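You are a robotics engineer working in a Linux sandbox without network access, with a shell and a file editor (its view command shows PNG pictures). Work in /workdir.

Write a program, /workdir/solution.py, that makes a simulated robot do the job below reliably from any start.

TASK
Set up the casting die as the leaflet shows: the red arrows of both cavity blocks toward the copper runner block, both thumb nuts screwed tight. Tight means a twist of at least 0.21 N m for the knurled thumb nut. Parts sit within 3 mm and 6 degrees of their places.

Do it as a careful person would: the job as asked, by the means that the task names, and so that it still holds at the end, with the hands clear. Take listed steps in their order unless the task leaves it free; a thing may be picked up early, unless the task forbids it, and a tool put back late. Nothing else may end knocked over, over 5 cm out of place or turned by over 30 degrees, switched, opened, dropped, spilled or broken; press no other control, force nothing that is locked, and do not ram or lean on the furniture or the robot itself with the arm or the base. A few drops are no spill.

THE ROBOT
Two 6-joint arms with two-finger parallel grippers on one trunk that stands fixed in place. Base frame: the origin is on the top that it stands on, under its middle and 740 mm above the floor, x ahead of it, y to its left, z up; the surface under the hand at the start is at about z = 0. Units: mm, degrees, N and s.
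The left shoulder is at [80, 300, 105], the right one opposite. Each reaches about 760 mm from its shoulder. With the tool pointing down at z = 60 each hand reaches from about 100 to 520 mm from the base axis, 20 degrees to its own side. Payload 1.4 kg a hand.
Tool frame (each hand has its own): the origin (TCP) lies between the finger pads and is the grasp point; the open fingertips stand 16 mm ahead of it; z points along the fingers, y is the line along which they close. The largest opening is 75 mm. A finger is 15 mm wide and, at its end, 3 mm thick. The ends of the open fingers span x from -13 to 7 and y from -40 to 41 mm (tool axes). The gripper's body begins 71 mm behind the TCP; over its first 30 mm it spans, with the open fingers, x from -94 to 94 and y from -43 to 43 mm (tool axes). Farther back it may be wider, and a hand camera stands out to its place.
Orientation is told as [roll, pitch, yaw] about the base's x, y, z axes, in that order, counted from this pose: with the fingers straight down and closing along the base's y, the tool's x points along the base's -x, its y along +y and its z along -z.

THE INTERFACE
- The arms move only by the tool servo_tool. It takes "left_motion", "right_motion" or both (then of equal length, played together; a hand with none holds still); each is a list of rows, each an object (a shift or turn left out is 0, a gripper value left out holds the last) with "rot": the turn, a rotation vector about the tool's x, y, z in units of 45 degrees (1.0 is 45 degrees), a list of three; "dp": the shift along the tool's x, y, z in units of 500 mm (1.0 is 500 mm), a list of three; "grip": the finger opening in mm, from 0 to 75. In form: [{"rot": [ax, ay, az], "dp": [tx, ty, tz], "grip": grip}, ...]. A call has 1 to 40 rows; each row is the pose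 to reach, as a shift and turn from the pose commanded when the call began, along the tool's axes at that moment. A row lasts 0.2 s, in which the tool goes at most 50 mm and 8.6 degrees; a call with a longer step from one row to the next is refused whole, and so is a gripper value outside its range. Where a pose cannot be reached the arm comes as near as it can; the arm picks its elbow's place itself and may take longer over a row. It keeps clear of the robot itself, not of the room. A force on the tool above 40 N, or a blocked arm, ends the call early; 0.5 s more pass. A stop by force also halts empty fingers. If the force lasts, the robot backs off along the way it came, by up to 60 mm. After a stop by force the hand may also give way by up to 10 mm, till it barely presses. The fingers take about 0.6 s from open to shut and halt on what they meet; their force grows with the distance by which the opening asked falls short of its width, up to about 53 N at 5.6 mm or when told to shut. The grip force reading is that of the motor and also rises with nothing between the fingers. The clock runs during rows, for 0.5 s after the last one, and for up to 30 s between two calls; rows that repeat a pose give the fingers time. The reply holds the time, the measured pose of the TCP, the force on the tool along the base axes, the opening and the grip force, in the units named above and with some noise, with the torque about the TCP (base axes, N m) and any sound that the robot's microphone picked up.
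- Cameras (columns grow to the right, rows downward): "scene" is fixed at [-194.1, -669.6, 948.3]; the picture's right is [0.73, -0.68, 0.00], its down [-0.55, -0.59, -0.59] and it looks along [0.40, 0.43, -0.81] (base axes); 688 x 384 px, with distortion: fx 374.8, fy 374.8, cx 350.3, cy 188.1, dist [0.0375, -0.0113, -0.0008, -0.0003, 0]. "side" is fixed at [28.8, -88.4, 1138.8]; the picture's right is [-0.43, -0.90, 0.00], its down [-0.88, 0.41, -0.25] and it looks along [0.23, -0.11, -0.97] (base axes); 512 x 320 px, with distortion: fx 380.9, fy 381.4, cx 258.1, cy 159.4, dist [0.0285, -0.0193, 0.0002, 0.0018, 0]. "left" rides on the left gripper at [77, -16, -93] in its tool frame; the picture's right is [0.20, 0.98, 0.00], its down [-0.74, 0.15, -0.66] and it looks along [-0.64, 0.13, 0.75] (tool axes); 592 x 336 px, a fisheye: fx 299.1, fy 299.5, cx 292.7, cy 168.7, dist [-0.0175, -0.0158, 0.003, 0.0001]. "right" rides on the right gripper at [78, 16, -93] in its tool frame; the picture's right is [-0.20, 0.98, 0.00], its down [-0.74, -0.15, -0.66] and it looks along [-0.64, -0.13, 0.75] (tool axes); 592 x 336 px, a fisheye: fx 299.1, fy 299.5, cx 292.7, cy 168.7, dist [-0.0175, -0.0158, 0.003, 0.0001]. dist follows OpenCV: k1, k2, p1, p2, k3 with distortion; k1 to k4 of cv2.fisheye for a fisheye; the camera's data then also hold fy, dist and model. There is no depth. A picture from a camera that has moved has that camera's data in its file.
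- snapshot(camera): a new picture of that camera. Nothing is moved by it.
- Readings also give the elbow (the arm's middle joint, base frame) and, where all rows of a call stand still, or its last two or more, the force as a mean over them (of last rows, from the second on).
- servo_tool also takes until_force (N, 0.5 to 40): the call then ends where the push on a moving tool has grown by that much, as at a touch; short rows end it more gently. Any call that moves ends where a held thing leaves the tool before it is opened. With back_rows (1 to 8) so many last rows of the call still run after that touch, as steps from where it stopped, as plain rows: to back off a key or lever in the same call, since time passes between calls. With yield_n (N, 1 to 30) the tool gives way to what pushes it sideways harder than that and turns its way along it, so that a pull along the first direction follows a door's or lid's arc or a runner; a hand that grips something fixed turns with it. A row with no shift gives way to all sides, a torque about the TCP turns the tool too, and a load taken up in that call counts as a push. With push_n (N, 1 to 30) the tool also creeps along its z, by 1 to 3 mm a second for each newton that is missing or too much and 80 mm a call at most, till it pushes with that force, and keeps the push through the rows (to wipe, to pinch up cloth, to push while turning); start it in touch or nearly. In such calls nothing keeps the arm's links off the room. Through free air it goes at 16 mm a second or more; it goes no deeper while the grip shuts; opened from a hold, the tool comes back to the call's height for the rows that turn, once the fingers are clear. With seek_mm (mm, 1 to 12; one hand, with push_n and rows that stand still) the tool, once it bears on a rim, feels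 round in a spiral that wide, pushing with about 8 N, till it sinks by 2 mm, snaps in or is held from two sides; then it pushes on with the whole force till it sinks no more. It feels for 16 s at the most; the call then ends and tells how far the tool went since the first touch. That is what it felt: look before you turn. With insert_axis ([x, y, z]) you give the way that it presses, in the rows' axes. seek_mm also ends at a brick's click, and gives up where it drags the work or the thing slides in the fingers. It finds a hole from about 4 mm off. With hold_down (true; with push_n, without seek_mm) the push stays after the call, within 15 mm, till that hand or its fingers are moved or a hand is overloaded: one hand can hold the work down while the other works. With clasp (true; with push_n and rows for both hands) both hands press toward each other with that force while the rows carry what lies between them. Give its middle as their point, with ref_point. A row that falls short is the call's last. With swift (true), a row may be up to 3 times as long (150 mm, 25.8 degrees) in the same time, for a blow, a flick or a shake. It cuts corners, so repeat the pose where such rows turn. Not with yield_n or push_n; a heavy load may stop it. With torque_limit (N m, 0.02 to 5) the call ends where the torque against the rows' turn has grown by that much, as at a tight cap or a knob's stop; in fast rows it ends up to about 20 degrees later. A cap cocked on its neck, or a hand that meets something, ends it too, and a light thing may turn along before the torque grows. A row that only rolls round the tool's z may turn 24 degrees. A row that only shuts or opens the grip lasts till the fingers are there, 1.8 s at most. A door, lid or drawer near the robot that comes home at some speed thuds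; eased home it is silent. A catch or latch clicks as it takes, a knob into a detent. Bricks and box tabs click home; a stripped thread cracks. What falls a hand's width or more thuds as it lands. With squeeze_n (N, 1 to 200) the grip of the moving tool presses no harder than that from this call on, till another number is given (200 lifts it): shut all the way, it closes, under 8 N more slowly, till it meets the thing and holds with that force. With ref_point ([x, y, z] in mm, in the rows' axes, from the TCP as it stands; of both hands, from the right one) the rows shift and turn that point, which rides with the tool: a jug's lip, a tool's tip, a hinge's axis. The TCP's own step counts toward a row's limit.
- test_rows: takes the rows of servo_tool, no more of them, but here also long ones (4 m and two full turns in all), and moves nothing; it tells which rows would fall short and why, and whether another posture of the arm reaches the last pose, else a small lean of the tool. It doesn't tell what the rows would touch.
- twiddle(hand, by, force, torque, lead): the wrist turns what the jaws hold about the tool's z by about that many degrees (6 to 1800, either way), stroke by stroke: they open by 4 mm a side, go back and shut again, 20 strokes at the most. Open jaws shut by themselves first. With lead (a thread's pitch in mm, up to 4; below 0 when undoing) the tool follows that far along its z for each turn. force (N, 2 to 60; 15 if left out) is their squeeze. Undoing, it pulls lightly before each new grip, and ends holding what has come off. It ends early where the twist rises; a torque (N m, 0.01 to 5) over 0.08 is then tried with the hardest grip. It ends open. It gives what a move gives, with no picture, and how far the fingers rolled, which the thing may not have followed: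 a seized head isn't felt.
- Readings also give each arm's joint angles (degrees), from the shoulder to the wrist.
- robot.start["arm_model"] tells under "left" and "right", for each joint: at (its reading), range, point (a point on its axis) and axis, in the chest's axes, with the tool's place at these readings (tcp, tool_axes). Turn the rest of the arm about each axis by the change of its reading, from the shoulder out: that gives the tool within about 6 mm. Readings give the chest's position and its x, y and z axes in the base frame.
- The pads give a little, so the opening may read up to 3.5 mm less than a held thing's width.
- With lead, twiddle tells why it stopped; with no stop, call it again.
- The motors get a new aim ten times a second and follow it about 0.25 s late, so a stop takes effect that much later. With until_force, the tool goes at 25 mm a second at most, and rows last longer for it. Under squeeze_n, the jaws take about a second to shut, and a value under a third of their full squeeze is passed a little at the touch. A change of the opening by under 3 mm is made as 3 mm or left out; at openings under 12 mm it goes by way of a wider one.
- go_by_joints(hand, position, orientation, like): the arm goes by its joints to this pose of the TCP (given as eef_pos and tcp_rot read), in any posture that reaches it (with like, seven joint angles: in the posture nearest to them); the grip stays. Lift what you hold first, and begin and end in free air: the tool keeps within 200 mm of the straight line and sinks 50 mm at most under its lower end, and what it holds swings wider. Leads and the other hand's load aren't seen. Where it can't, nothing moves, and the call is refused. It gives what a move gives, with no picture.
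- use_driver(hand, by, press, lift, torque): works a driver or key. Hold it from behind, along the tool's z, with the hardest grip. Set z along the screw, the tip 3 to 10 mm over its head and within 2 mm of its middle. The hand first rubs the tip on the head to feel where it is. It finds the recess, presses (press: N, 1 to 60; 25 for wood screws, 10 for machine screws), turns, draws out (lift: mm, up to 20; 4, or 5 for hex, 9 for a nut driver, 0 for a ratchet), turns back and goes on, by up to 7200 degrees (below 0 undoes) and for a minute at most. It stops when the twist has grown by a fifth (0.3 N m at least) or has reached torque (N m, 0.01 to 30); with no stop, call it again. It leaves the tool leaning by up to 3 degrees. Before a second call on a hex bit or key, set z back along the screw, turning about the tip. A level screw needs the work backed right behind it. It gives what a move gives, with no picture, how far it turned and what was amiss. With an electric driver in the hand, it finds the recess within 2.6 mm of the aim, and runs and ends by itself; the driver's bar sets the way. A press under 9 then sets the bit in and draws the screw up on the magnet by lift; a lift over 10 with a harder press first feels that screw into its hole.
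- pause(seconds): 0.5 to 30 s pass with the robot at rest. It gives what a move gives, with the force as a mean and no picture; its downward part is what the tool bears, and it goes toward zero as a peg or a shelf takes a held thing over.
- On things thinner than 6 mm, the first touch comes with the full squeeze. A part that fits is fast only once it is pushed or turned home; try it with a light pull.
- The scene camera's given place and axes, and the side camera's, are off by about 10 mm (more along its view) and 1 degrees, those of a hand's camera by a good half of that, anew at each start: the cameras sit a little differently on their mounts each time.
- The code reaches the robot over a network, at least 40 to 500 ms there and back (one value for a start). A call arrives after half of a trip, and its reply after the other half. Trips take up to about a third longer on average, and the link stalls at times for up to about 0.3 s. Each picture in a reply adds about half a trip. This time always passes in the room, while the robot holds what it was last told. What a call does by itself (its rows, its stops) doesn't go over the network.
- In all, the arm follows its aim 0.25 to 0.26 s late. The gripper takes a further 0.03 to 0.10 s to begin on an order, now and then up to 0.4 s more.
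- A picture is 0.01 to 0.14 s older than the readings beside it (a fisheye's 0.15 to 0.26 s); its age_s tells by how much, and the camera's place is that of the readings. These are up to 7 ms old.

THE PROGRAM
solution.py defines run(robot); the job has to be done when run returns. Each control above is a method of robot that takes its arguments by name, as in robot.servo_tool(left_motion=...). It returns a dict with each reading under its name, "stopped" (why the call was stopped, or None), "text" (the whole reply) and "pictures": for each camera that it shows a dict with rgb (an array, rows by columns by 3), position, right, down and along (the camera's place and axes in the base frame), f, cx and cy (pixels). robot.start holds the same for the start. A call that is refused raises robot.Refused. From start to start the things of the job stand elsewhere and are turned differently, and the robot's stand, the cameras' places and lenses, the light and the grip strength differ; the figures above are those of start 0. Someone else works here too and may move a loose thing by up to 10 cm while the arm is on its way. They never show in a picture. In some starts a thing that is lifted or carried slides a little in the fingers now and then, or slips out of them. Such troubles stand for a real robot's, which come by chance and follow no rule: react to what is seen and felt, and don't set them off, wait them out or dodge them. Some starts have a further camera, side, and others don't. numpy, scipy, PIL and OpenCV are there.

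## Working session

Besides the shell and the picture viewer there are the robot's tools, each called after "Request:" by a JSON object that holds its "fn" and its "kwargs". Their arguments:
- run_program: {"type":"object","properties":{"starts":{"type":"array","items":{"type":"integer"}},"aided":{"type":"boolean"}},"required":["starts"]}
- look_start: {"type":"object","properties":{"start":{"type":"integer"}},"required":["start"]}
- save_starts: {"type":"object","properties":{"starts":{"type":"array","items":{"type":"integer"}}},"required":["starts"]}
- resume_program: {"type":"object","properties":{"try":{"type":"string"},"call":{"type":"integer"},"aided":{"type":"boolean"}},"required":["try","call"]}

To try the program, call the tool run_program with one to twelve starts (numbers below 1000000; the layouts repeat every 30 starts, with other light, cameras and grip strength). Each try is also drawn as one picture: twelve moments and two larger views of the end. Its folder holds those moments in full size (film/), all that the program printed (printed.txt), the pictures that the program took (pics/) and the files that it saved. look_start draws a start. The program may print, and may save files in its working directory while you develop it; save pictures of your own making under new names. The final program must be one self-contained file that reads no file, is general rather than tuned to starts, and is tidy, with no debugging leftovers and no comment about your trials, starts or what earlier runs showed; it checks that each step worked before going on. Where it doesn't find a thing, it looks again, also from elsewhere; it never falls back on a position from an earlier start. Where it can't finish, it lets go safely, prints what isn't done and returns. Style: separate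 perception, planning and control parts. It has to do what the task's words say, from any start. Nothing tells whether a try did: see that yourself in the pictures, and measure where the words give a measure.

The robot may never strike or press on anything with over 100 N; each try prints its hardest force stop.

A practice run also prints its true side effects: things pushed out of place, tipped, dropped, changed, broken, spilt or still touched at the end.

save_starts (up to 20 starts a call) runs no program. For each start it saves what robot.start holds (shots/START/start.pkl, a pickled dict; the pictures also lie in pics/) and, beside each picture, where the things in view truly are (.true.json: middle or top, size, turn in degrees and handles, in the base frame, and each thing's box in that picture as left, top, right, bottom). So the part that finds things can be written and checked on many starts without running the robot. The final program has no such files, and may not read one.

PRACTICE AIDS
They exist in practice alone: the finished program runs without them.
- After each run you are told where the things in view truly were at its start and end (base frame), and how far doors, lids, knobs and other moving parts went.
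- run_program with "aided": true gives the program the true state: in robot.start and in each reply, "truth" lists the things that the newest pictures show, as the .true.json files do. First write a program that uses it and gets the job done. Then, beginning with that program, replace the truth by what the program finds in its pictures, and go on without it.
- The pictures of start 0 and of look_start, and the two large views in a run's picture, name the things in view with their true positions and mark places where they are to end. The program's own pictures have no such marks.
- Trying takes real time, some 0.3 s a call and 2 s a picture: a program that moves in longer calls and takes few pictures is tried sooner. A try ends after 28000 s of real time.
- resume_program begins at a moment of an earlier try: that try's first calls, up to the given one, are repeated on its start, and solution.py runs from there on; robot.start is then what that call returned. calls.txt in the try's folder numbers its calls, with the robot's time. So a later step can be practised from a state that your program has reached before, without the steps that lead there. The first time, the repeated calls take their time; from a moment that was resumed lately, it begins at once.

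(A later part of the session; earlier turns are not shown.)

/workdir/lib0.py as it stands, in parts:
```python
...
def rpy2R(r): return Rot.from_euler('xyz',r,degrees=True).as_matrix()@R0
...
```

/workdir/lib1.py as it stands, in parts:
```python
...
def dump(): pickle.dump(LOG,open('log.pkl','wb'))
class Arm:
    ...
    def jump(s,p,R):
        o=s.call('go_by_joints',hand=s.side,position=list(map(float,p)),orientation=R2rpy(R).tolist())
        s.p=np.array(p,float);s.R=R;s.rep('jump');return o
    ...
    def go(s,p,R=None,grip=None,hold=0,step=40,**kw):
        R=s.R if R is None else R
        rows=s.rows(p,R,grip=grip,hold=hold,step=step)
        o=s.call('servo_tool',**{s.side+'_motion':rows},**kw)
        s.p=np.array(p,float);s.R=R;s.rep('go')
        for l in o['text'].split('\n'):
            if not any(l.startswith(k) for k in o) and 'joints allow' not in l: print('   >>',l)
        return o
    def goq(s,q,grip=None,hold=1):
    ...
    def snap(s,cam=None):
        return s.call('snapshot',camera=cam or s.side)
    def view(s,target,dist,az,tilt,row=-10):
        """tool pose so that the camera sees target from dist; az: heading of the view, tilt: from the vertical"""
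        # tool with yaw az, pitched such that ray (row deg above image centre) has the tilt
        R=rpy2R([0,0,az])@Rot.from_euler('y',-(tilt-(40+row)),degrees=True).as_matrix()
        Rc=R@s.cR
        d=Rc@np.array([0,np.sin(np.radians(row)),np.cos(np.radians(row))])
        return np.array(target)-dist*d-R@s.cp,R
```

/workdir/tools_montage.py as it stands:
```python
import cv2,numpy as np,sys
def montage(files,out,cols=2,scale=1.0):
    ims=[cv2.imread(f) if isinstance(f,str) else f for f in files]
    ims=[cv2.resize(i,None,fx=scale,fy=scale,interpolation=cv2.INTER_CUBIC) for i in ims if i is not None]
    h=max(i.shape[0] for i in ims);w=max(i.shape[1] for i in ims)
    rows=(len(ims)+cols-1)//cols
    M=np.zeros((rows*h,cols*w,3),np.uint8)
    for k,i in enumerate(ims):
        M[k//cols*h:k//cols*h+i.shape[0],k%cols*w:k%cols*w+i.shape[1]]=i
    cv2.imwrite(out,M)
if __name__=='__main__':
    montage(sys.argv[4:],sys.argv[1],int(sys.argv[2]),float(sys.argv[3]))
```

```bash
cd /workdir; cut -c1-260 runs/005_start1/printed.txt | head -70; python3 - <<'E'
import cv2,glob
from tools_montage import montage
fs=sorted(glob.glob('runs/005_start1/pics/0*_[lr]*.png'))[2:]
print(fs)
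montage([cv2.rotate(cv2.imread(f),cv2.ROTATE_180) for f in fs[:9]],'v/a.png',3,1.1)
montage([cv2.rotate(cv2.imread(f),cv2.ROTATE_180) for f in fs[9:]],'v/b.png',3,1.1)
E
```

```text
[{'name': 'copper runner block', 'centre': [484.0, 273.0, 19.0], 'size': [28.0, 50.0, 38.0], 'yaw': 47.0, 'tilt': 0, 'foot_top_z': [0.0, 38.0]}, {'name': 'cavity block', 'centre': [136.0, 31.0, 10.0], 'size': [70.0, 50.0, 20.0], 'yaw': 99.0, 'tilt': 0, 'foot_t
jump left cmd [360. 290. 130.] [0. 0. 0.] err [3.9 0.3 0.8] qerr [-0.36  0.64 -1.02  0.09 -0.7  -0.46] F [4.1, 0.7, 1.8] T [-0.08, -0.07, -0.05] gap 74.9 0.1 None 0.9
time_s: 0.9
left_eef_pos: [363.9, 290.3, 130.8]
left_tcp_rot: [-0.7, -0.3, -0.1]
left_contact_force: [4.1, 0.7, 1.8]
left_ft_torque: [-0.08, -0.07, -0.05]
left_finger_gap: 74.9
left_finger_force: 0.1
left_joint angles: [1.3, 16.5, 0.0, 84.3, 78.9, 89.3, 1.2]
left_elbow: [155.0, 298.1, 358.0]
right_eef_pos: [397.6, -295.0, 122.2]
right_tcp_rot: [0.7, 1.2, 0.8]
right_contact_force: [-0.3, 1.3, 0.3]
right_ft_torque: [0.0, -0.01, 0.0]
right_finger_gap: 74.9
right_finger_force: 0.1
right_joint angles: [0.5, 25.9, 0.0, 73.6, 81.8, 89.3, -0.3]
right_elbow: [195.0, -299.0, 342.7]
chest position: [0.1, 0.1, 105.0]
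chest axes: [[1.0, 0.0, 0.0], [0.0, 1.0, 0.0], [0.0, 0.0, 1.0]]
jump right cmd [ 360. -290.  130.] [0. 0. 0.] err [-1.2 -0.5  1.6] qerr [-0.27  0.54 -0.92  1.18 -0.61 -0.76] F [2.5, 0.0, 2.2] T [0.05, -0.02, 0.04] gap 74.9 0.0 None 1.9
view [285, -60, 20] 300 -90 0 [270.86 -77.68 198.24] [  0.  30. -90.] False [ 67.17  58.85  21.93 126.01 101.49 -20.18]
view [285, -60, 20] 260 -90 10 [275.01 -53.68 159.48] [  0.  20. -90.] False [ 64.7   52.72  31.69 111.84  98.79 -24.47]
view [285, 0, 20] 230 -90 20 [278.12  20.02 128.3 ] [  0.  10. -90.] False [ 58.22  36.25  58.45  93.81  95.24 -31.39]
view [285, -60, 20] 250 -45 25 [251.84 -39.51 144.11] [  0.   5. -45.] False [ 58.52  50.84  27.6  106.42  88.83  13.47]
view [285, -60, 20] 240 0 25 [251.34 -67.92 135.12] [0. 5. 0.] False [55.84 45.99 38.7  98.11 85.86 55.74]
view [285, 0, 20] 220 0 25 [259.89  -5.85 117.16] [0. 5. 0.] True [49.82 30.25 69.01 83.97 86.18 49.72]
goq left cmd [259.89  -5.85 117.16] [-0.  5.  0.] err [-0.69  2.75  0.64] qerr [ 0.08 -1.15  1.49 -0.97  0.52 -0.82] F [-5.0, 4.3, -2.6] T [0.02, -0.02, -0.03] gap 74.9 0.0 None 4.7
4 []
view [285, 0, 20] 240 0 45 [214.    -7.92 116.67] [  0. -15.   0.] True [ 63.51  13.82  89.76  69.6  103.39  62.71]
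goq left cmd [214.    -7.92 116.67] [ -0. -15.   0.] err [-1.2  -0.28 -1.67] qerr [-0.21  0.78 -0.66  0.6  -0.89 -0.81] F [1.5, -3.7, 1.5] T [0.0, 0.09, -0.07] gap 74.9 0.1 None 6.5
6 []
view [136, 31, 20] 180 -90 10 [134.3   22.89  81.23] [  0.  20. -90.] False [ 78.8   31.54  80.86  87.25  93.81 -10.54]
view [136, 31, 20] 190 -120 30 [142.81  48.27  88.88] [   0.    0. -120.] True [ 78.14   5.84 106.69  67.47  90.   -41.86]
goq left cmd [142.81  48.27  88.88] [   0.   -0. -120.] err [ 3.29 -0.47 -0.98] qerr [-0.14  1.16 -0.79  0.53  0.9   0.76] F [0.7, -4.5, 1.6] T [0.07, -0.03, 0.06] gap 74.9 0.1 None 10.9
8 []
view [191, 121, 10] 190 -120 30 [197.81 138.27  78.88] [   0.    0. -120.] True [ 59.89  -8.02 122.57  65.44  90.   -60.11]
goq left cmd [197.81 138.27  78.88] [   0.   -0. -120.] err [-0.71 -1.47  2.02] qerr [ 0.71  0.62 -0.87  0.66  0.6   1.11] F [0.5, -3.2, 1.1] T [0.03, -0.01, 0.07] gap 74.9 0.2 None 12.7
10 []
view [191, 121, 10] 190 -90 0 [188.26 102.46  78.83] [  0.  30. -90.] False [ 68.07  26.49  94.61  87.07 100.75 -19.22]
view [289, 301, 10] 190 0 30 [270.64 298.26  78.88] [0. 0. 0.] True [  0.38  -2.76 117.84  64.92  90.     0.39]
goq left cmd [270.64 298.26  78.88] [-0. -0. -0.] err [-6.74  1.24 -0.88] qerr [ 0.22 -0.64  0.96  0.58  0.4  -0.89] F [-2.6, -0.1, -1.3] T [0.06, 0.07, -0.04] gap 74.9 0.1 None 17.1
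12 []
view [241, 356, 10] 190 0 30 [222.64 353.26  78.88] [0. 0. 0.] True [-14.46 -12.02 125.83  66.19  90.   -14.46]
goq left cmd [222.64 353.26  78.88] [-0. -0. -0.] err [4.46 1.24 1.52] qerr [ 0.06  0.52 -0.93 -0.19  0.3   0.56] F [2.8, -0.6, 1.3] T [0.03, 0.01, 0.03] gap 74.9 0.1 None 18.7
14 []
view [241, 356, 10] 190 60 30 [234.19 338.73  78.88] [ 0.  0. 60.] True [-21.39 -12.64 126.31  66.33  90.    38.61]
goq left cmd [234.19 338.73  78.88] [-0. -0. 60.] err [4.41 1.47 0.42] qerr [ 0.49  1.04 -1.01 -0.23  0.3  -0.81] F [3.7, -0.6, 1.5] T [0.05, -0.05, -0.09] gap 74.9 0.1 None 21.5
16 []
view [484, 273, 20] 190 0 30 [465.64 270.26  88.88] [0. 0. 0.] True [ 3.78 43.08 53.54 83.37 90.    3.78]
goq left cmd [465.64 270.26  88.88] [-0. -0.  0.] err [-1.44  0.84  1.62] qerr [-0.08 -1.38  1.86 -1.17  0.1   0.52] F [-7.4, 1.1, -3.0] T [0.01, -0.04, 0.09] gap 74.9 0.0 None 24.3
18 []
view [484, 273, 20] 190 -40 30 [468.17 282.7   88.88] [  0.   0. -40.] True [  5.88  41.    57.09  81.9   90.   -34.12]
goq left cmd [468.17 282.7   88.88] [  0.  -0. -40.] err [ 0.23  2.4  -1.48] qerr [-0.38  0.5  -0.39  0.2   0.1   0.82] F [5.0, 0.0, 2.4] T [0.03, 0.04, 0.01] gap 74.9 0.0 None 26.7
20 []
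goq left cmd [360. 290. 130.] [-0. -0.  0.] err [ 1.  -0.3 -1.3] qerr [ 0.24  0.84 -0.72  0.59  0.1  -1.16] F [3.1, -1.1, 2.3] T [0.03, 0.01, -0.06] gap 74.9 0.1 None 28.9
view [285, -60, 20] 280 90 0 [270.93 -41.61 178.93] [-0. 30. 90.] False [ 60.98  63.47   5.81 137.33 104.13 -25.74]
view [285, -120, 20] 220 90 10 [ 277.24 -118.67  121.03] [ 0. 20. 90.] False [ 52.16  22.89  84.24  88.9  102.12 -36.14]
view [285, -120, 20] 220 0 25 [ 260.14 -112.24  117.93] [0. 5. 0.] True [36.   11.5  94.56 77.99 87.07 35.89]
goq right cmd [ 260.14 -112.24  117.93] [ 0.  5. -0.] err [ 1.56 -2.16 -2.23] qerr [-0.2   0.8  -0.26  0.21  0.43 -0.69] F [4.3, 2.3, 1.1] T [-0.01, 0.02, 0.04] gap 74.9 0.0 None 31.1
23 []
view [133, -86, 10] 190 90 10 [128.4  -79.25  81.69] [ 0. 20. 90.] True [ 77.9   19.12  98.82  81.64  94.12 -11.4 ]
goq right cmd [128.4  -79.25  81.69] [-0. 20. 90.] err [-0.1   5.75  3.01] qerr [-0.2  -0.72 -0.72 -0.54 -0.62  0.7 ] F [0.9, -0.5, 2.0] T [0.06, 0.0, -0.05] gap 74.9 0.1 None 34.7
25 []
view [133, -86, 10] 190 120 30 [ 138.11 -104.04   79.67] [  0.   0. 120.] True [ 76.53  -5.87 120.52  65.35  90.   -43.48]
goq right cmd [ 138.11 -104.04   79.67] [ -0.  -0. 120.] err [-0.11  0.54  0.53] qerr [ 0.27  0.87 -0.82  0.65  0.5   0.88] F [1.1, 3.3, 2.0] T [-0.06, -0.01, -0.07] gap 74.9 0.1 None 36.9
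27 []
view [367, -144, 10] 220 30 35 [ 327.19 -158.03  102.12] [ 0. -5. 30.] True [28.16 11.77 96.11 67.13 89.84 -1.84]
goq right cmd [ 327.19 -158.03  102.12] [-0. -5. 30.] err [-1.29 -2.87 -0.22] qerr [ 0.04 -1.07  1.19 -0.72  0.46 -0.96] F [-3.5, -1.6, -1.7] T [-0.04, -0.05, 0.04] gap 74.9 0.1 None 40.5
['runs/005_start1/pics/004_left.png', 'runs/005_start1/pics/007_left.png', 'runs/005_start1/pics/009_left.png', 'runs/005_start1/pics/012_left.png', 'runs/005_start1/pics/014_left.png', 'runs/005_start1/pics/017_left.png', 'runs/005_start1/pics/019_left.png', 'runs/005_start1/pics/022_left.png', 'runs/005_start1/pics/024_left.png', 'runs/005_start1/pics/028_right.png', 'runs/005_start1/pics/030_right.png', 'runs/005_start1/pics/033_right.png', 'runs/005_start1/pics/035_right.png', 'runs/005_start1/pics/038_right.png', 'runs/005_start1/pics/040_right.png', 'runs/005_start1/pics/043_right.png', 'runs/005_start1/pics/045_right.png', 'runs/005_start1/pics/048_right.png']
```

View /workdir/v/a.png

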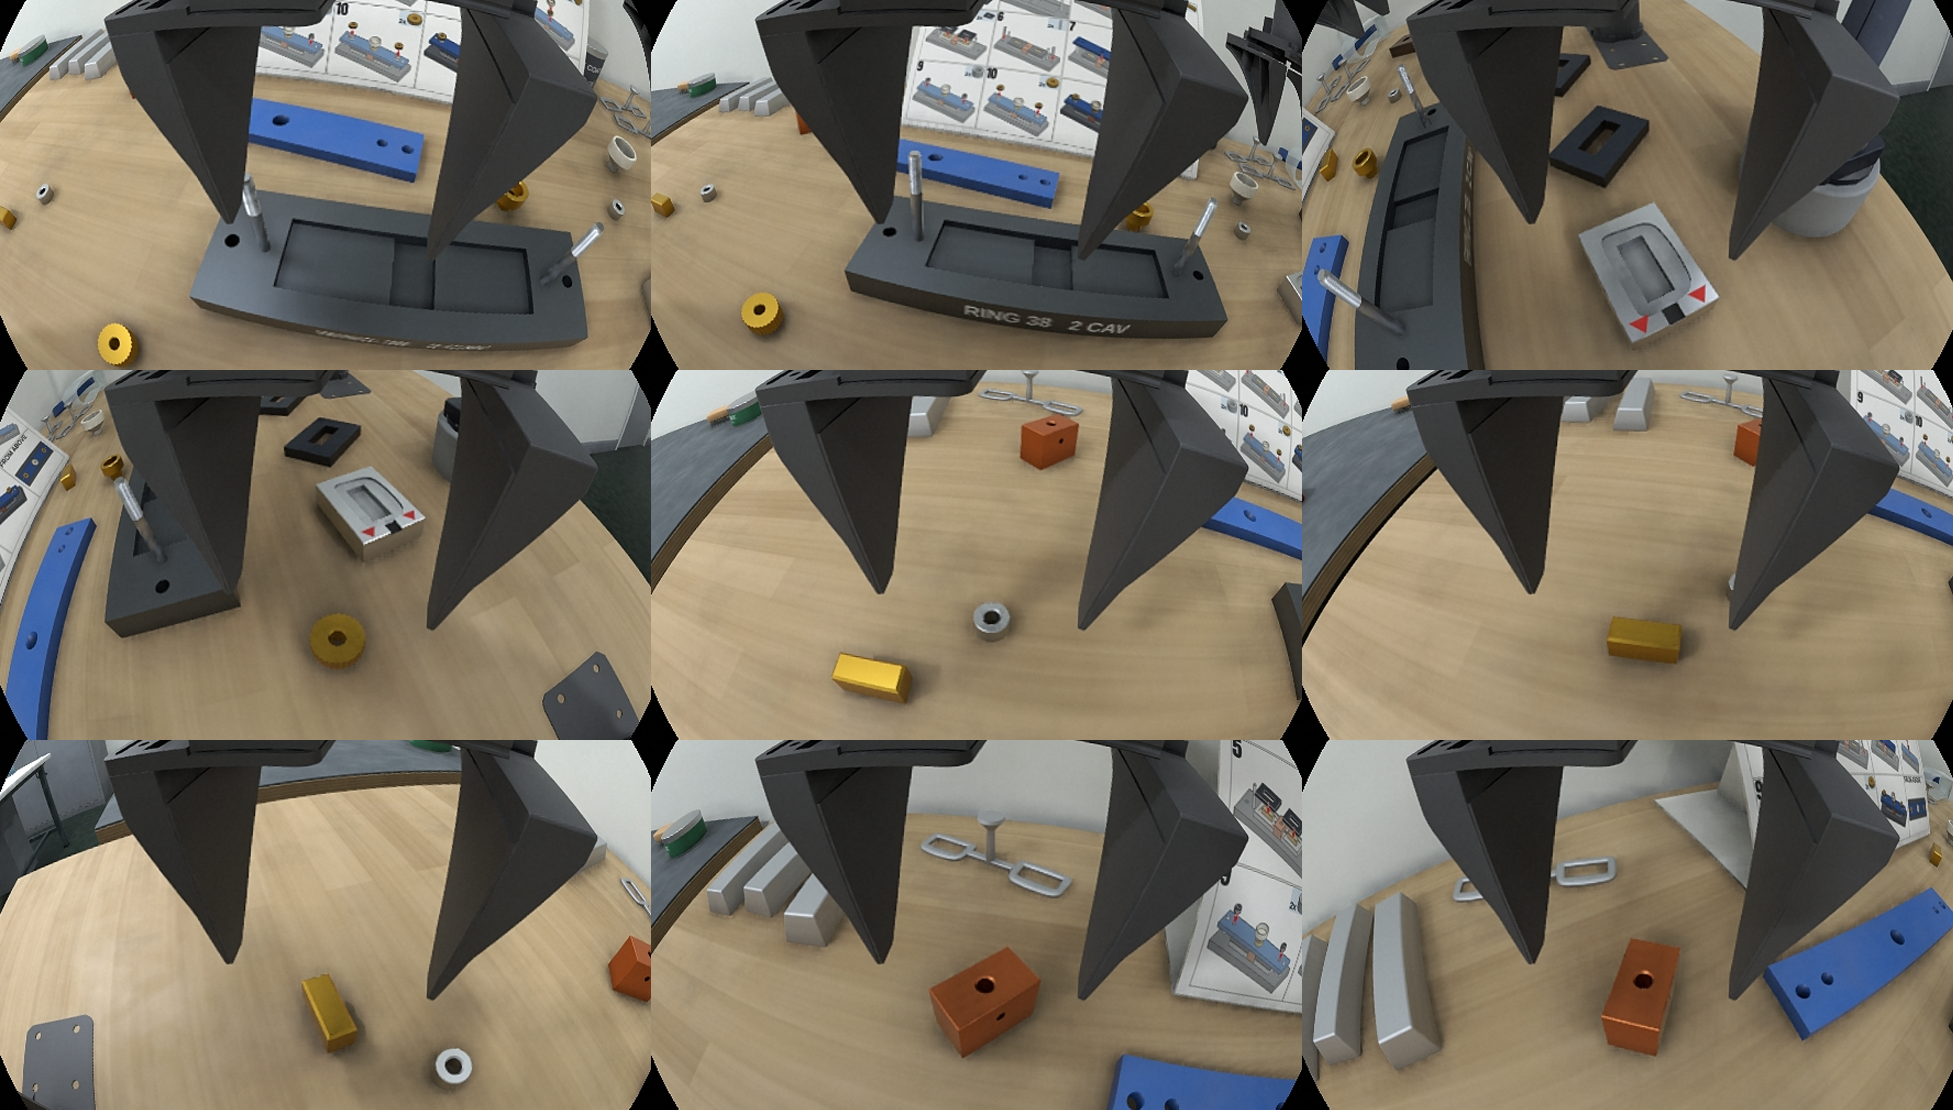

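View /workdir/v/b.png

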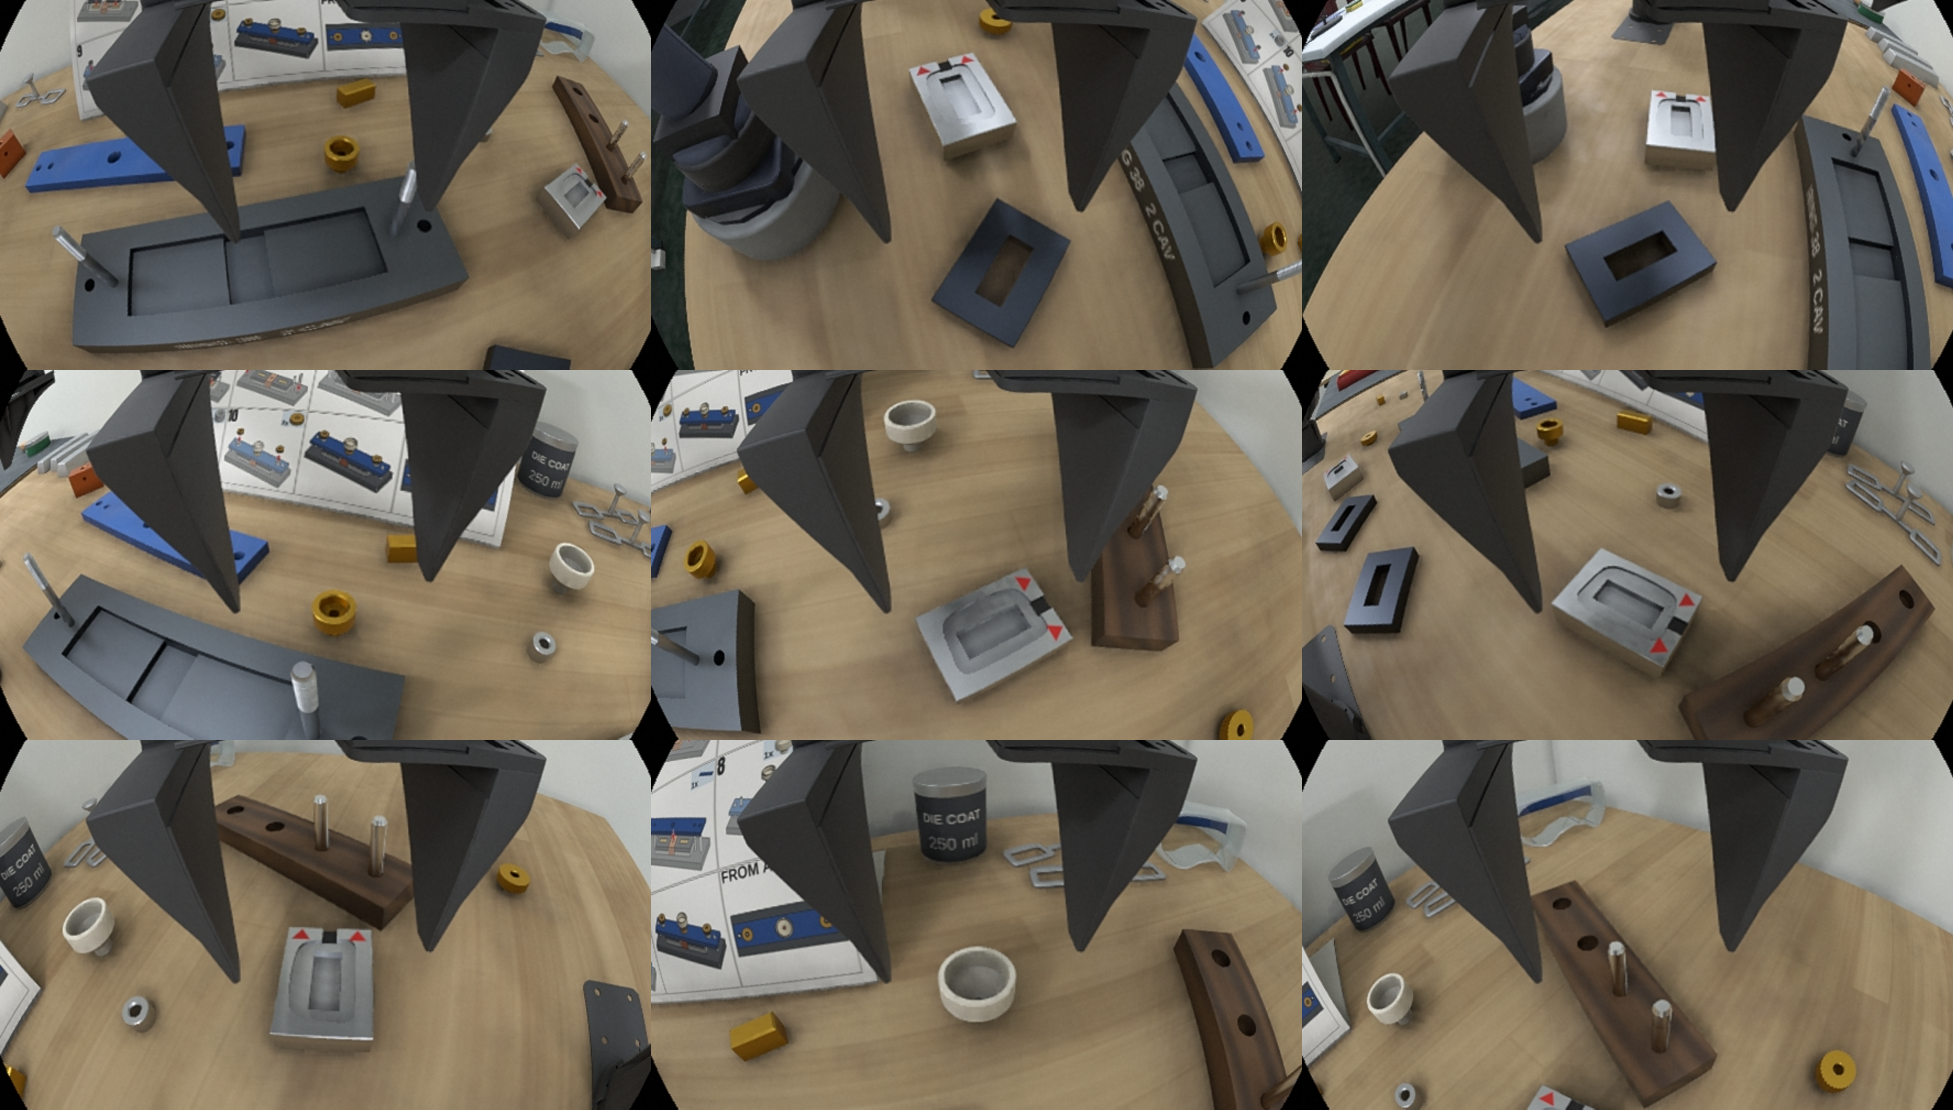

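```bash
cd /workdir; python3 - <<'E'
import cv2,glob
from tools_montage import montage
d='runs/005_start1/pics/'
def crop(f,x,y,w=110,h=110,s=4.4):
    im=cv2.rotate(cv2.imread(d+f+'.png'),cv2.ROTATE_180)
    x=int(x/1.1);y=int(y/1.1)
    c=cv2.getRectSubPix(im,(w,h),(x,y))
    return cv2.resize(c,(480,480),interpolation=cv2.INTER_LANCZOS4)
montage([crop('009_left',347,275,150,150),crop('012_left',337,272,70,70),crop('014_left',340,250,60,60),crop('014_left',222,305,90,90),
crop('022_left',335,260,130,130),crop('035_right',335,243,70,70),crop('035_right',305,315,90,90),crop('043_right',325,245,140,140),
crop('045_right',327,245,100,100),crop('038_right',260,55,80,80),crop('048_right',340,255,130,130),crop('033_right',340,262,150,150)],'v/a.png',4,1)
im=cv2.rotate(cv2.imread(d+'004_left.png'),cv2.ROTATE_180)[150:336,150:570]
im2=cv2.rotate(cv2.imread(d+'028_right.png'),cv2.ROTATE_180)[140:326,40:460]
import numpy as np
g=lambda i:(255*(i/255.)**0.6).astype(np.uint8)
montage([g(im),g(im2)],'v/b.png',1,4)
E
```

```text
(no output)
```

View /workdir/v/a.png

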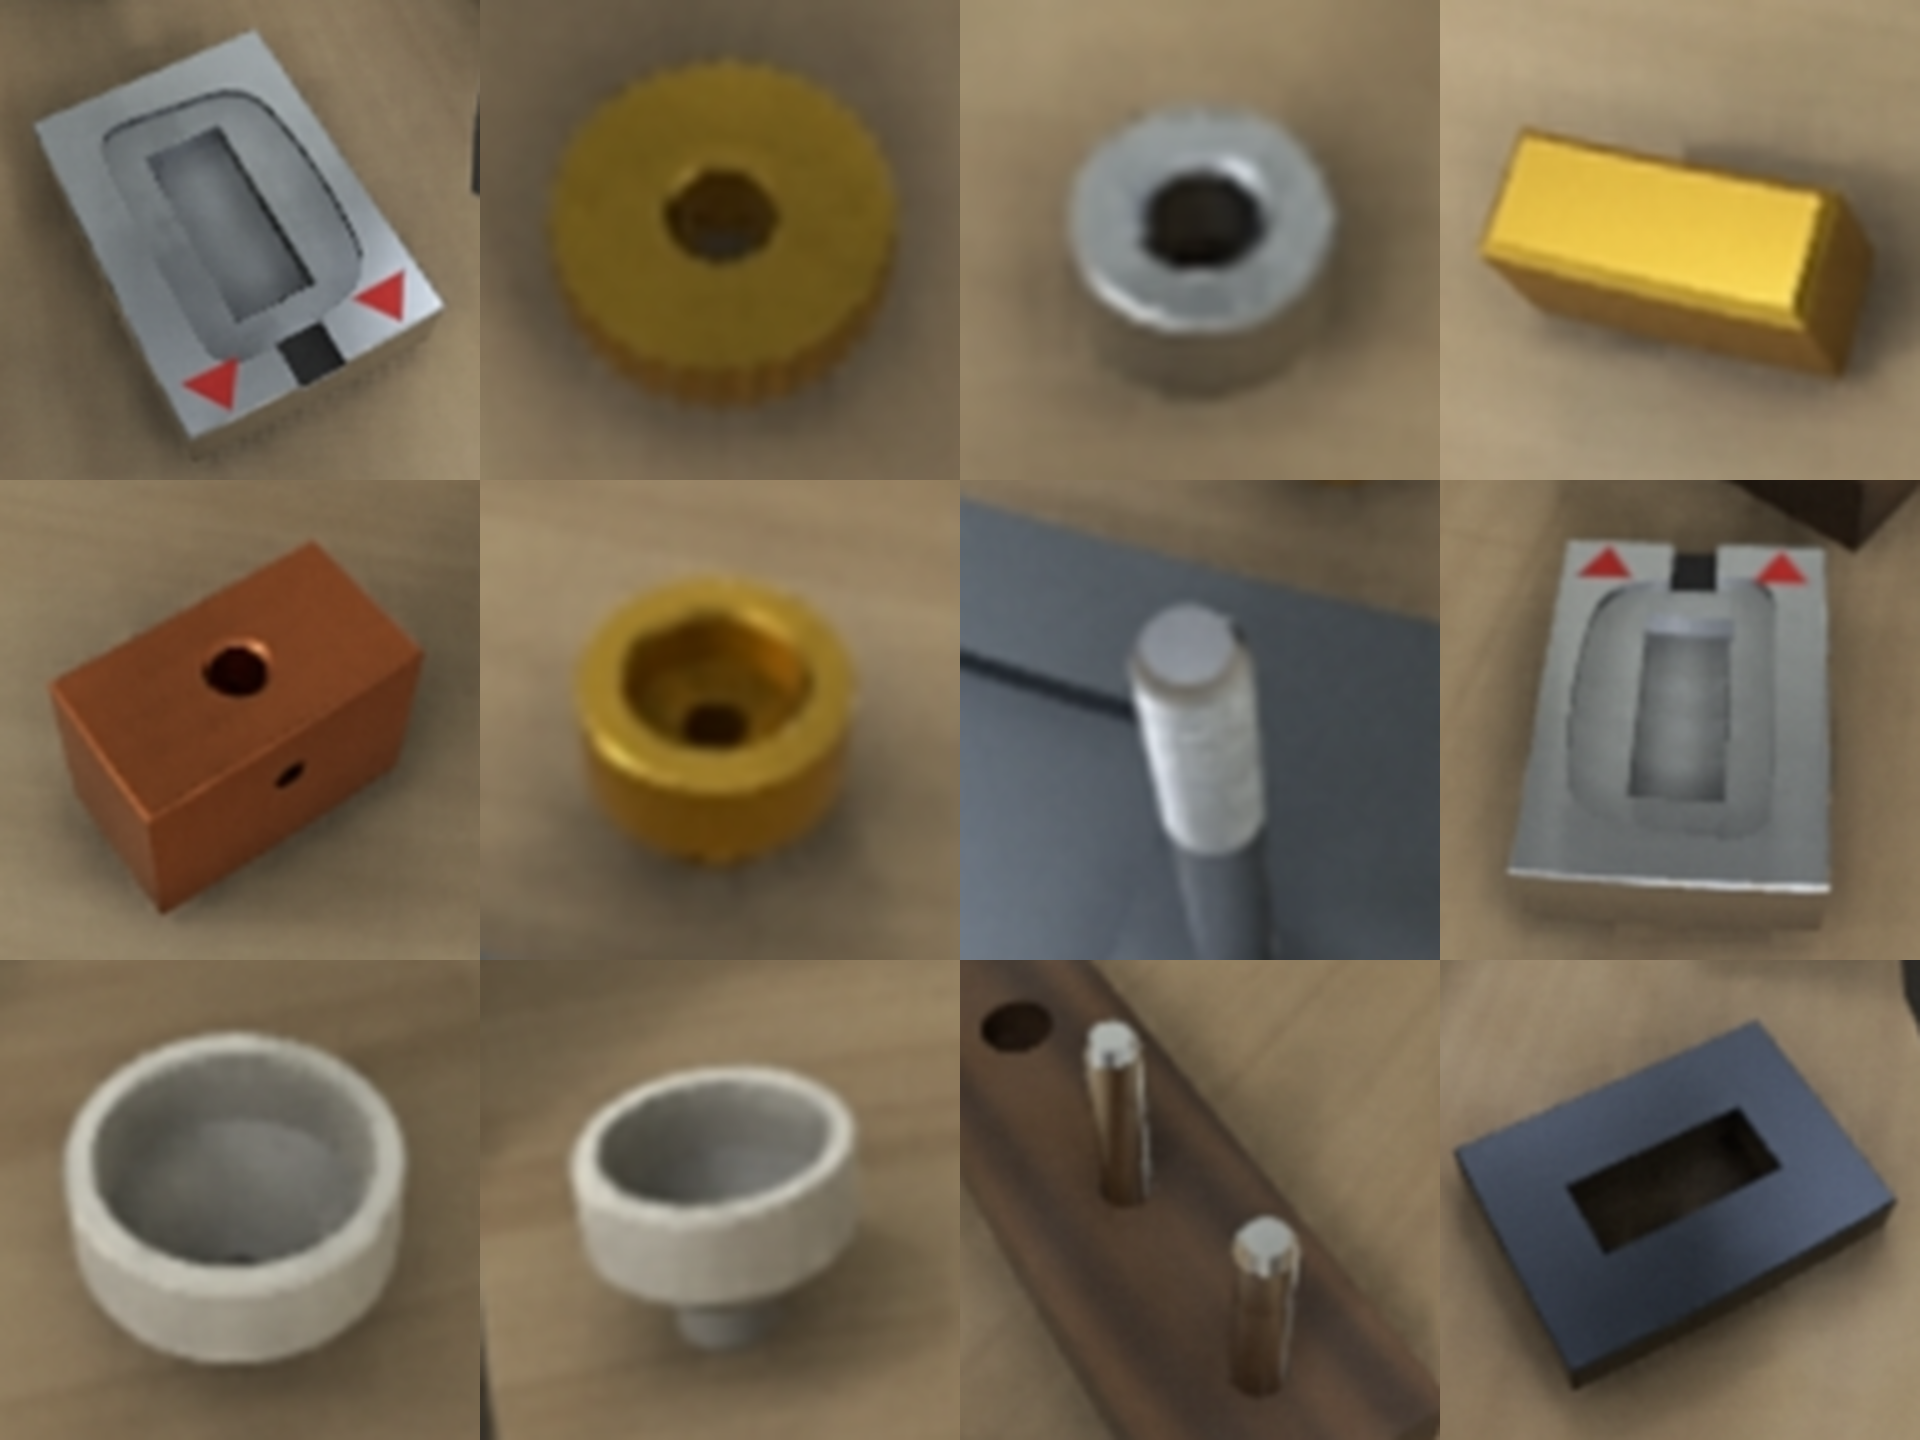

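View /workdir/v/b.png

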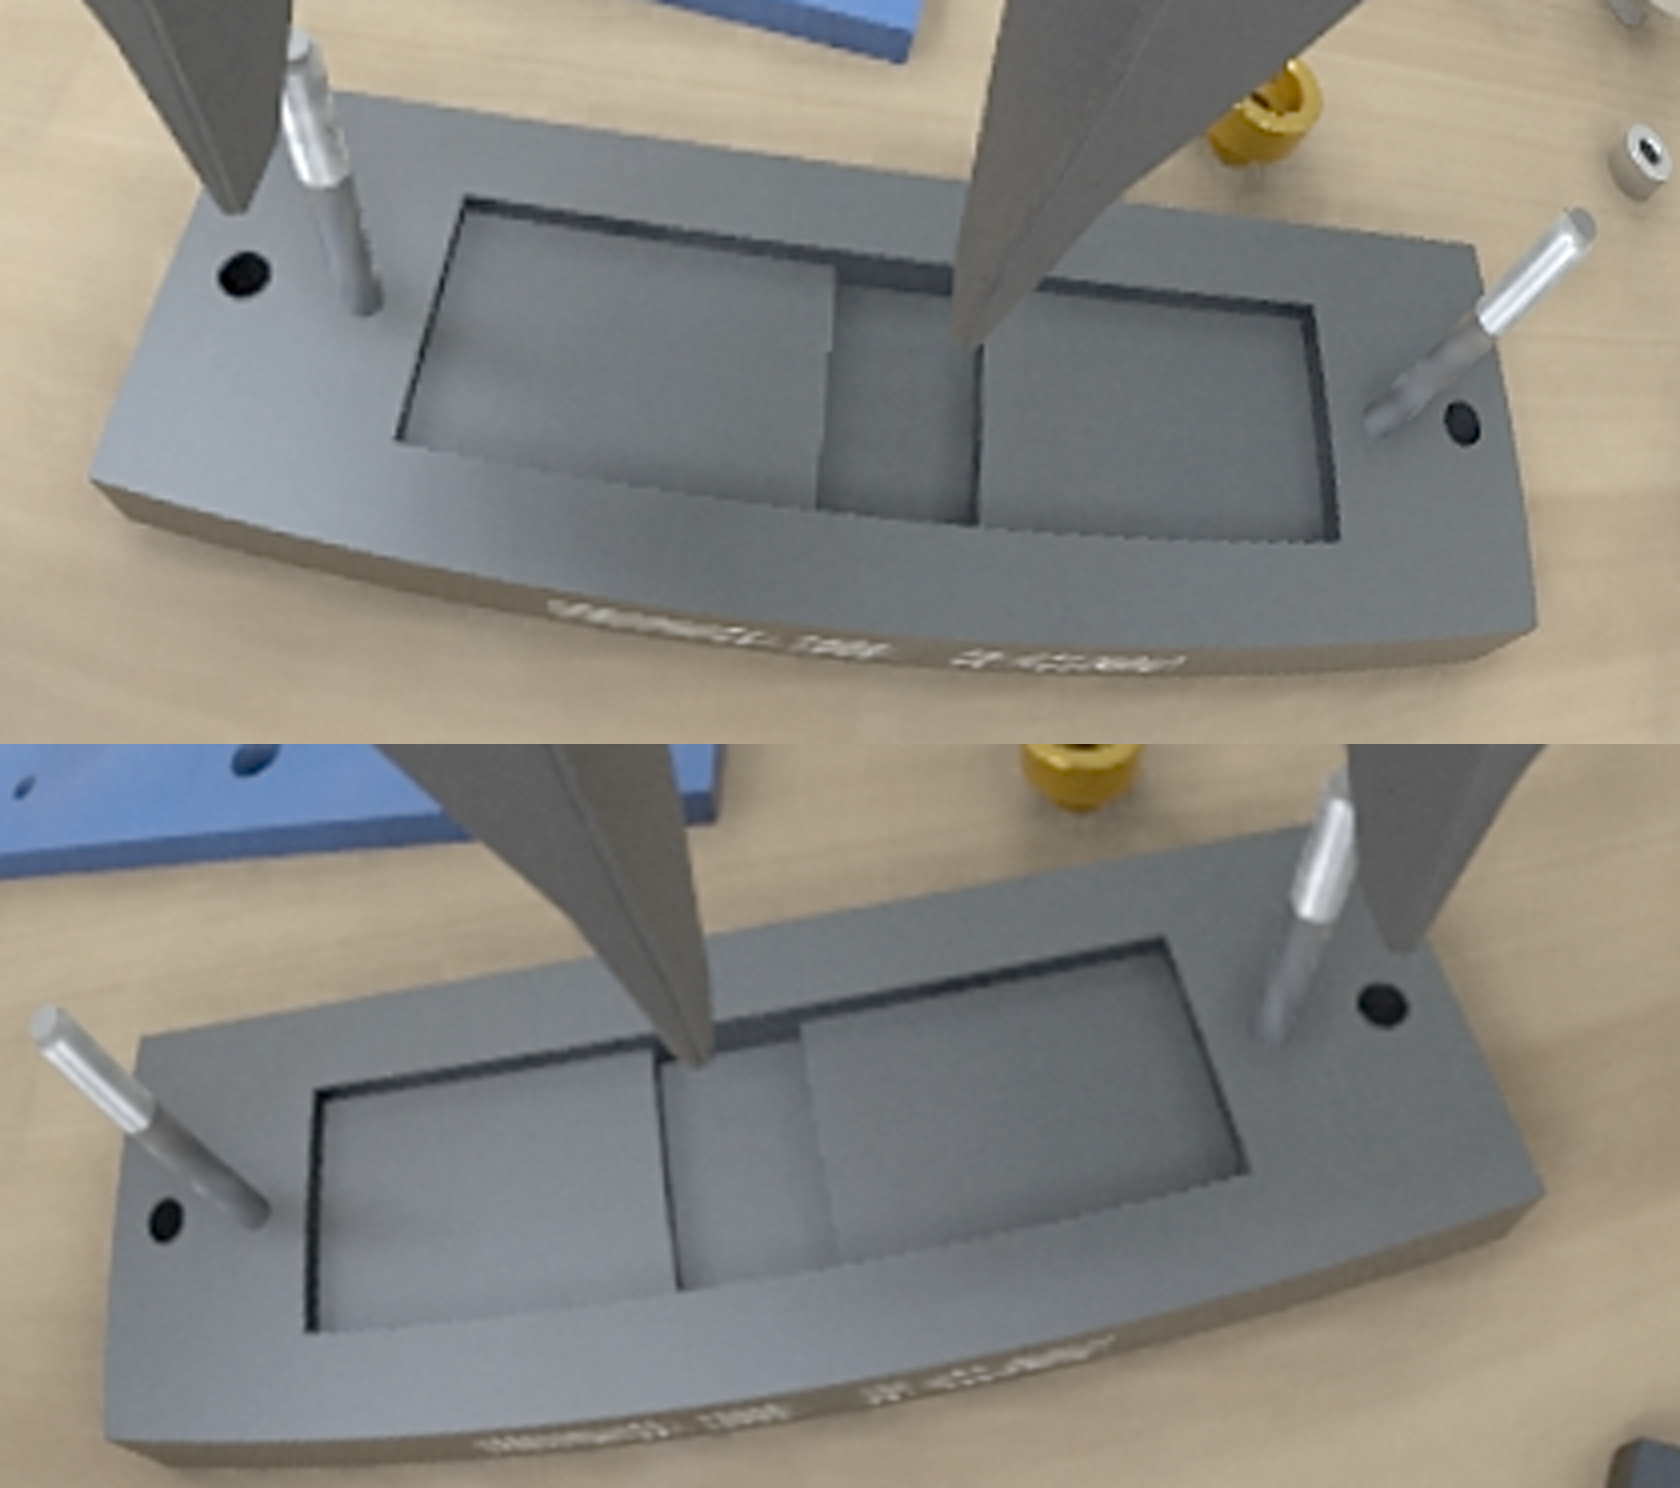

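```bash
cd /workdir; cat > solution.py <<'E'
import sys,os
sys.path.insert(0,'/workdir')
from lib1 import *
def run(robot):
    L=Arm(robot,'left');R=Arm(robot,'right')
    L.jump([360,290,130],rpy2R([0,0,0]))
    R.jump([360,-290,130],rpy2R([0,0,0]))
    rng=np.random.default_rng(0)
    # fingers at several openings
    for A in (L,R):
        for g in (75,60,50,40,28,18,10,0,75):
            A.go(A.p,grip=g,hold=3);A.snap()
    B=np.array([290,-35,20])
    for A,sg in ((L,1),(R,-1)):
        n=0
        while n<34:
            t=B+[rng.uniform(-20,120),rng.uniform(-60,130)*sg,0]
            az=rng.uniform(-150,60)*sg; tilt=rng.uniform(15,65); d=rng.uniform(190,300)
            p,Rr=A.view(t,d,az,tilt,rng.uniform(-20,-5))
            Rr=Rot.from_rotvec(rng.normal(0,8,3)*[1,1,0],degrees=True).as_matrix()@Rr
            ok,q=A.ok(p,Rr,3)
            cam=p+Rr@A.cp
            if not ok or p[2]<135 or cam[2]<150 or p[0]>440 or p[0]<170 or cam[0]<130 or p[1]*sg<-60 or cam[0]>470: continue
            A.goq(q,hold=2);A.snap();n+=1
        A.goq(A.ok([360,290*sg,130],rpy2R([0,0,0]))[1])
    dump()
E
```

```text
(no output)
```

Request:
{"fn": "run_program", "kwargs": {"starts": [1], "aided": true}}

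```text
start 1: the program ran to its end; ended at 241 s after 176 calls; force stops 0; side effects: none; picture: runs/006_start1/film.png
truly, at the start (base frame, mm): copper runner block middle [484.0, 273.0, 19.0], turned 47.0 degrees; cavity block middle [136.0, 31.0, 10.0], turned 99.0 degrees; slot core middle [241.0, 356.0, 10.0], turned -88.0 degrees; cover block middle [133.0, -86.0, 6.0], turned -136.0 degrees; thick washer middle [289.0, 301.0, 6.0], turned 78.0 degrees; cavity block middle [274.0, -348.0, 10.0], turned -77.0 degrees; slot core middle [454.0, -184.0, 10.0], turned -73.0 degrees; cover block middle [152.0, -213.0, 6.0], turned 54.0 degrees; thick washer middle [378.0, -294.0, 6.0], turned -66.0 degrees; guide pillar middle [265.0, -440.0, 35.0], turned -114.0 degrees; guide pillar middle [311.0, -460.0, 35.0], turned -114.0 degrees; clamp plate middle [422.0, 65.0, 6.0], turned 81.0 degrees; sprue bush middle [367.0, -144.0, 12.0], turned 50.0 degrees; pouring cone middle [451.0, -330.0, 18.0], turned 121.0 degrees; knurled thumb nut middle [191.0, 121.0, 7.0], turned -100.0 degrees; knurled thumb nut middle [151.0, -487.0, 7.0], turned 11.0 degrees
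truly, at the end (base frame, mm): copper runner block middle [484.0, 273.0, 19.0], turned 47.0 degrees; cavity block middle [136.0, 31.0, 10.0], turned 99.0 degrees; slot core middle [241.0, 356.0, 10.0], turned -88.0 degrees; cover block middle [133.0, -86.0, 6.0], turned -136.0 degrees; thick washer middle [289.0, 301.0, 6.0], turned 78.0 degrees; cavity block middle [274.0, -348.0, 10.0], turned -77.0 degrees; slot core middle [454.0, -184.0, 10.0], turned -73.0 degrees; cover block middle [152.0, -213.0, 6.0], turned 54.0 degrees; thick washer middle [378.0, -294.0, 6.0], turned -66.0 degrees; guide pillar middle [265.0, -440.0, 35.0], turned -114.0 degrees; guide pillar middle [311.0, -460.0, 35.0], turned -114.0 degrees; clamp plate middle [422.0, 65.0, 6.0], turned 81.0 degrees; sprue bush middle [367.0, -144.0, 12.0], turned 50.0 degrees; pouring cone middle [451.0, -330.0, 18.0], turned 121.0 degrees; knurled thumb nut middle [191.0, 121.0, 7.0], turned -100.0 degrees; knurled thumb nut middle [151.0, -487.0, 7.0], turned 11.0 degrees

goq right cmd [230.59  -0.28 147.08] [  7.53 -12.28   5.82] err [ 2.91 -2.32 -3.38] qerr [-0.26  0.97 -0.55  0.67  0.47 -0.76] F [2.3, 2.9, 1.6] T [-0.1, -0.03, 0.04] gap 74.9 0.0 None 208.5
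goq right cmd [ 306.6  -189.15  161.81] [ -4.4  -39.48  44.76] err [-0.4   0.15  1.09] qerr [ 0.38  0.38 -0.73  0.71  0.73  0.82] F [0.8, 0.9, 1.6] T [-0.05, 0.08, -0.09] gap 74.9 0.0 None 211.1
goq right cmd [ 376.27 -192.27  166.97] [-6.65  4.18 93.75] err [-2.57 -1.23 -0.77] qerr [-0.36 -0.82  0.98 -0.49 -0.8   0.58] F [-4.0, -2.4, -3.7] T [0.06, -0.01, -0.04] gap 74.9 0.0 None 214.2
goq right cmd [ 328.55 -189.6   166.65] [-13.18   8.89  99.62] err [-0.15  2.2   0.15] qerr [-0.2   0.66 -0.92  0.7  -1.04 -0.52] F [1.7, 1.6, 2.3] T [0.05, 0.13, 0.04] gap 74.9 0.1 None 215.8
goq right cmd [ 352.58 -207.35  182.65] [-3.32 -3.96 76.71] err [-0.48 -1.75  0.45] qerr [ 0.08 -0.82  0.92 -0.57  0.57 -0.76] F [-4.0, -1.9, -3.2] T [0.0, -0.06, 0.05] gap 74.9 0.2 None 217.8
goq right cmd [ 228.56 -110.03  198.79] [  6.02 -14.57  24.8 ] err [ 0.04 -0.47 -0.09] qerr [-0.34  0.72 -0.58  0.78 -0.52 -0.77] F [3.5, 1.6, 3.4] T [-0.05, 0.02, 0.06] gap 74.9 0.1 None 220.3
goq right cmd [249.62  -1.12 195.83] [ 10.86 -11.96  -4.78] err [-3.52 -4.28  0.27] qerr [-0.28 -0.71  0.76  0.38 -0.8  -0.83] F [-2.3, -3.5, -3.2] T [0.01, 0.06, 0.08] gap 74.9 0.1 None 222.4
goq right cmd [268.91 -94.02 145.15] [ -2.86 -11.19 -20.06] err [ 0.59  4.02 -2.45] qerr [ 0.19  0.9  -0.43 -0.32 -0.6  -0.6 ] F [3.0, 3.4, 1.7] T [0.05, 0.05, 0.05] gap 74.9 0.1 None 224.2
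goq right cmd [ 381.69 -100.5   151.9 ] [ 17.67 -15.36 -42.95] err [-0.79 -1.2  -4.  ] qerr [ 0.17  0.92 -0.5   0.79  0.44 -0.73] F [3.9, 2.3, 2.3] T [-0.06, 0.06, 0.01] gap 74.9 0.1 None 226.2
goq right cmd [ 364.21 -225.69  153.57] [  0.   -18.33  65.39] err [ 2.19  0.39 -5.47] qerr [ 0.31  0.95  0.07 -0.5   0.78  0.76] F [2.8, 1.1, 0.9] T [-0.03, 0.0, -0.04] gap 74.9 0.1 None 230.2
goq right cmd [ 215.75 -168.77  148.8 ] [  2.07 -12.32  52.18] err [3.35 3.17 2.2 ] qerr [-0.36  0.42 -0.79 -0.28 -0.79 -0.83] F [2.7, 1.1, 2.2] T [0.05, -0.04, 0.06] gap 74.9 0.1 None 232.4
goq right cmd [ 373.85 -156.73  157.69] [  2.23  12.1  149.59] err [-5.25  2.03 -1.39] qerr [ 0.4  -0.87  1.04 -0.46 -0.93  1.04] F [-3.9, -0.8, -3.1] T [0.11, 0.02, -0.1] gap 74.9 0.1 None 236.2
goq right cmd [ 360. -290.  130.] [ 0. -0. -0.] err [-2.2 -1.9  0.9] qerr [ 0.23 -0.96  0.98 -0.42  0.79 -0.96] F [-4.8, -0.6, -2.8] T [-0.02, -0.05, 0.02] gap 74.9 0.0 None 241.0
```

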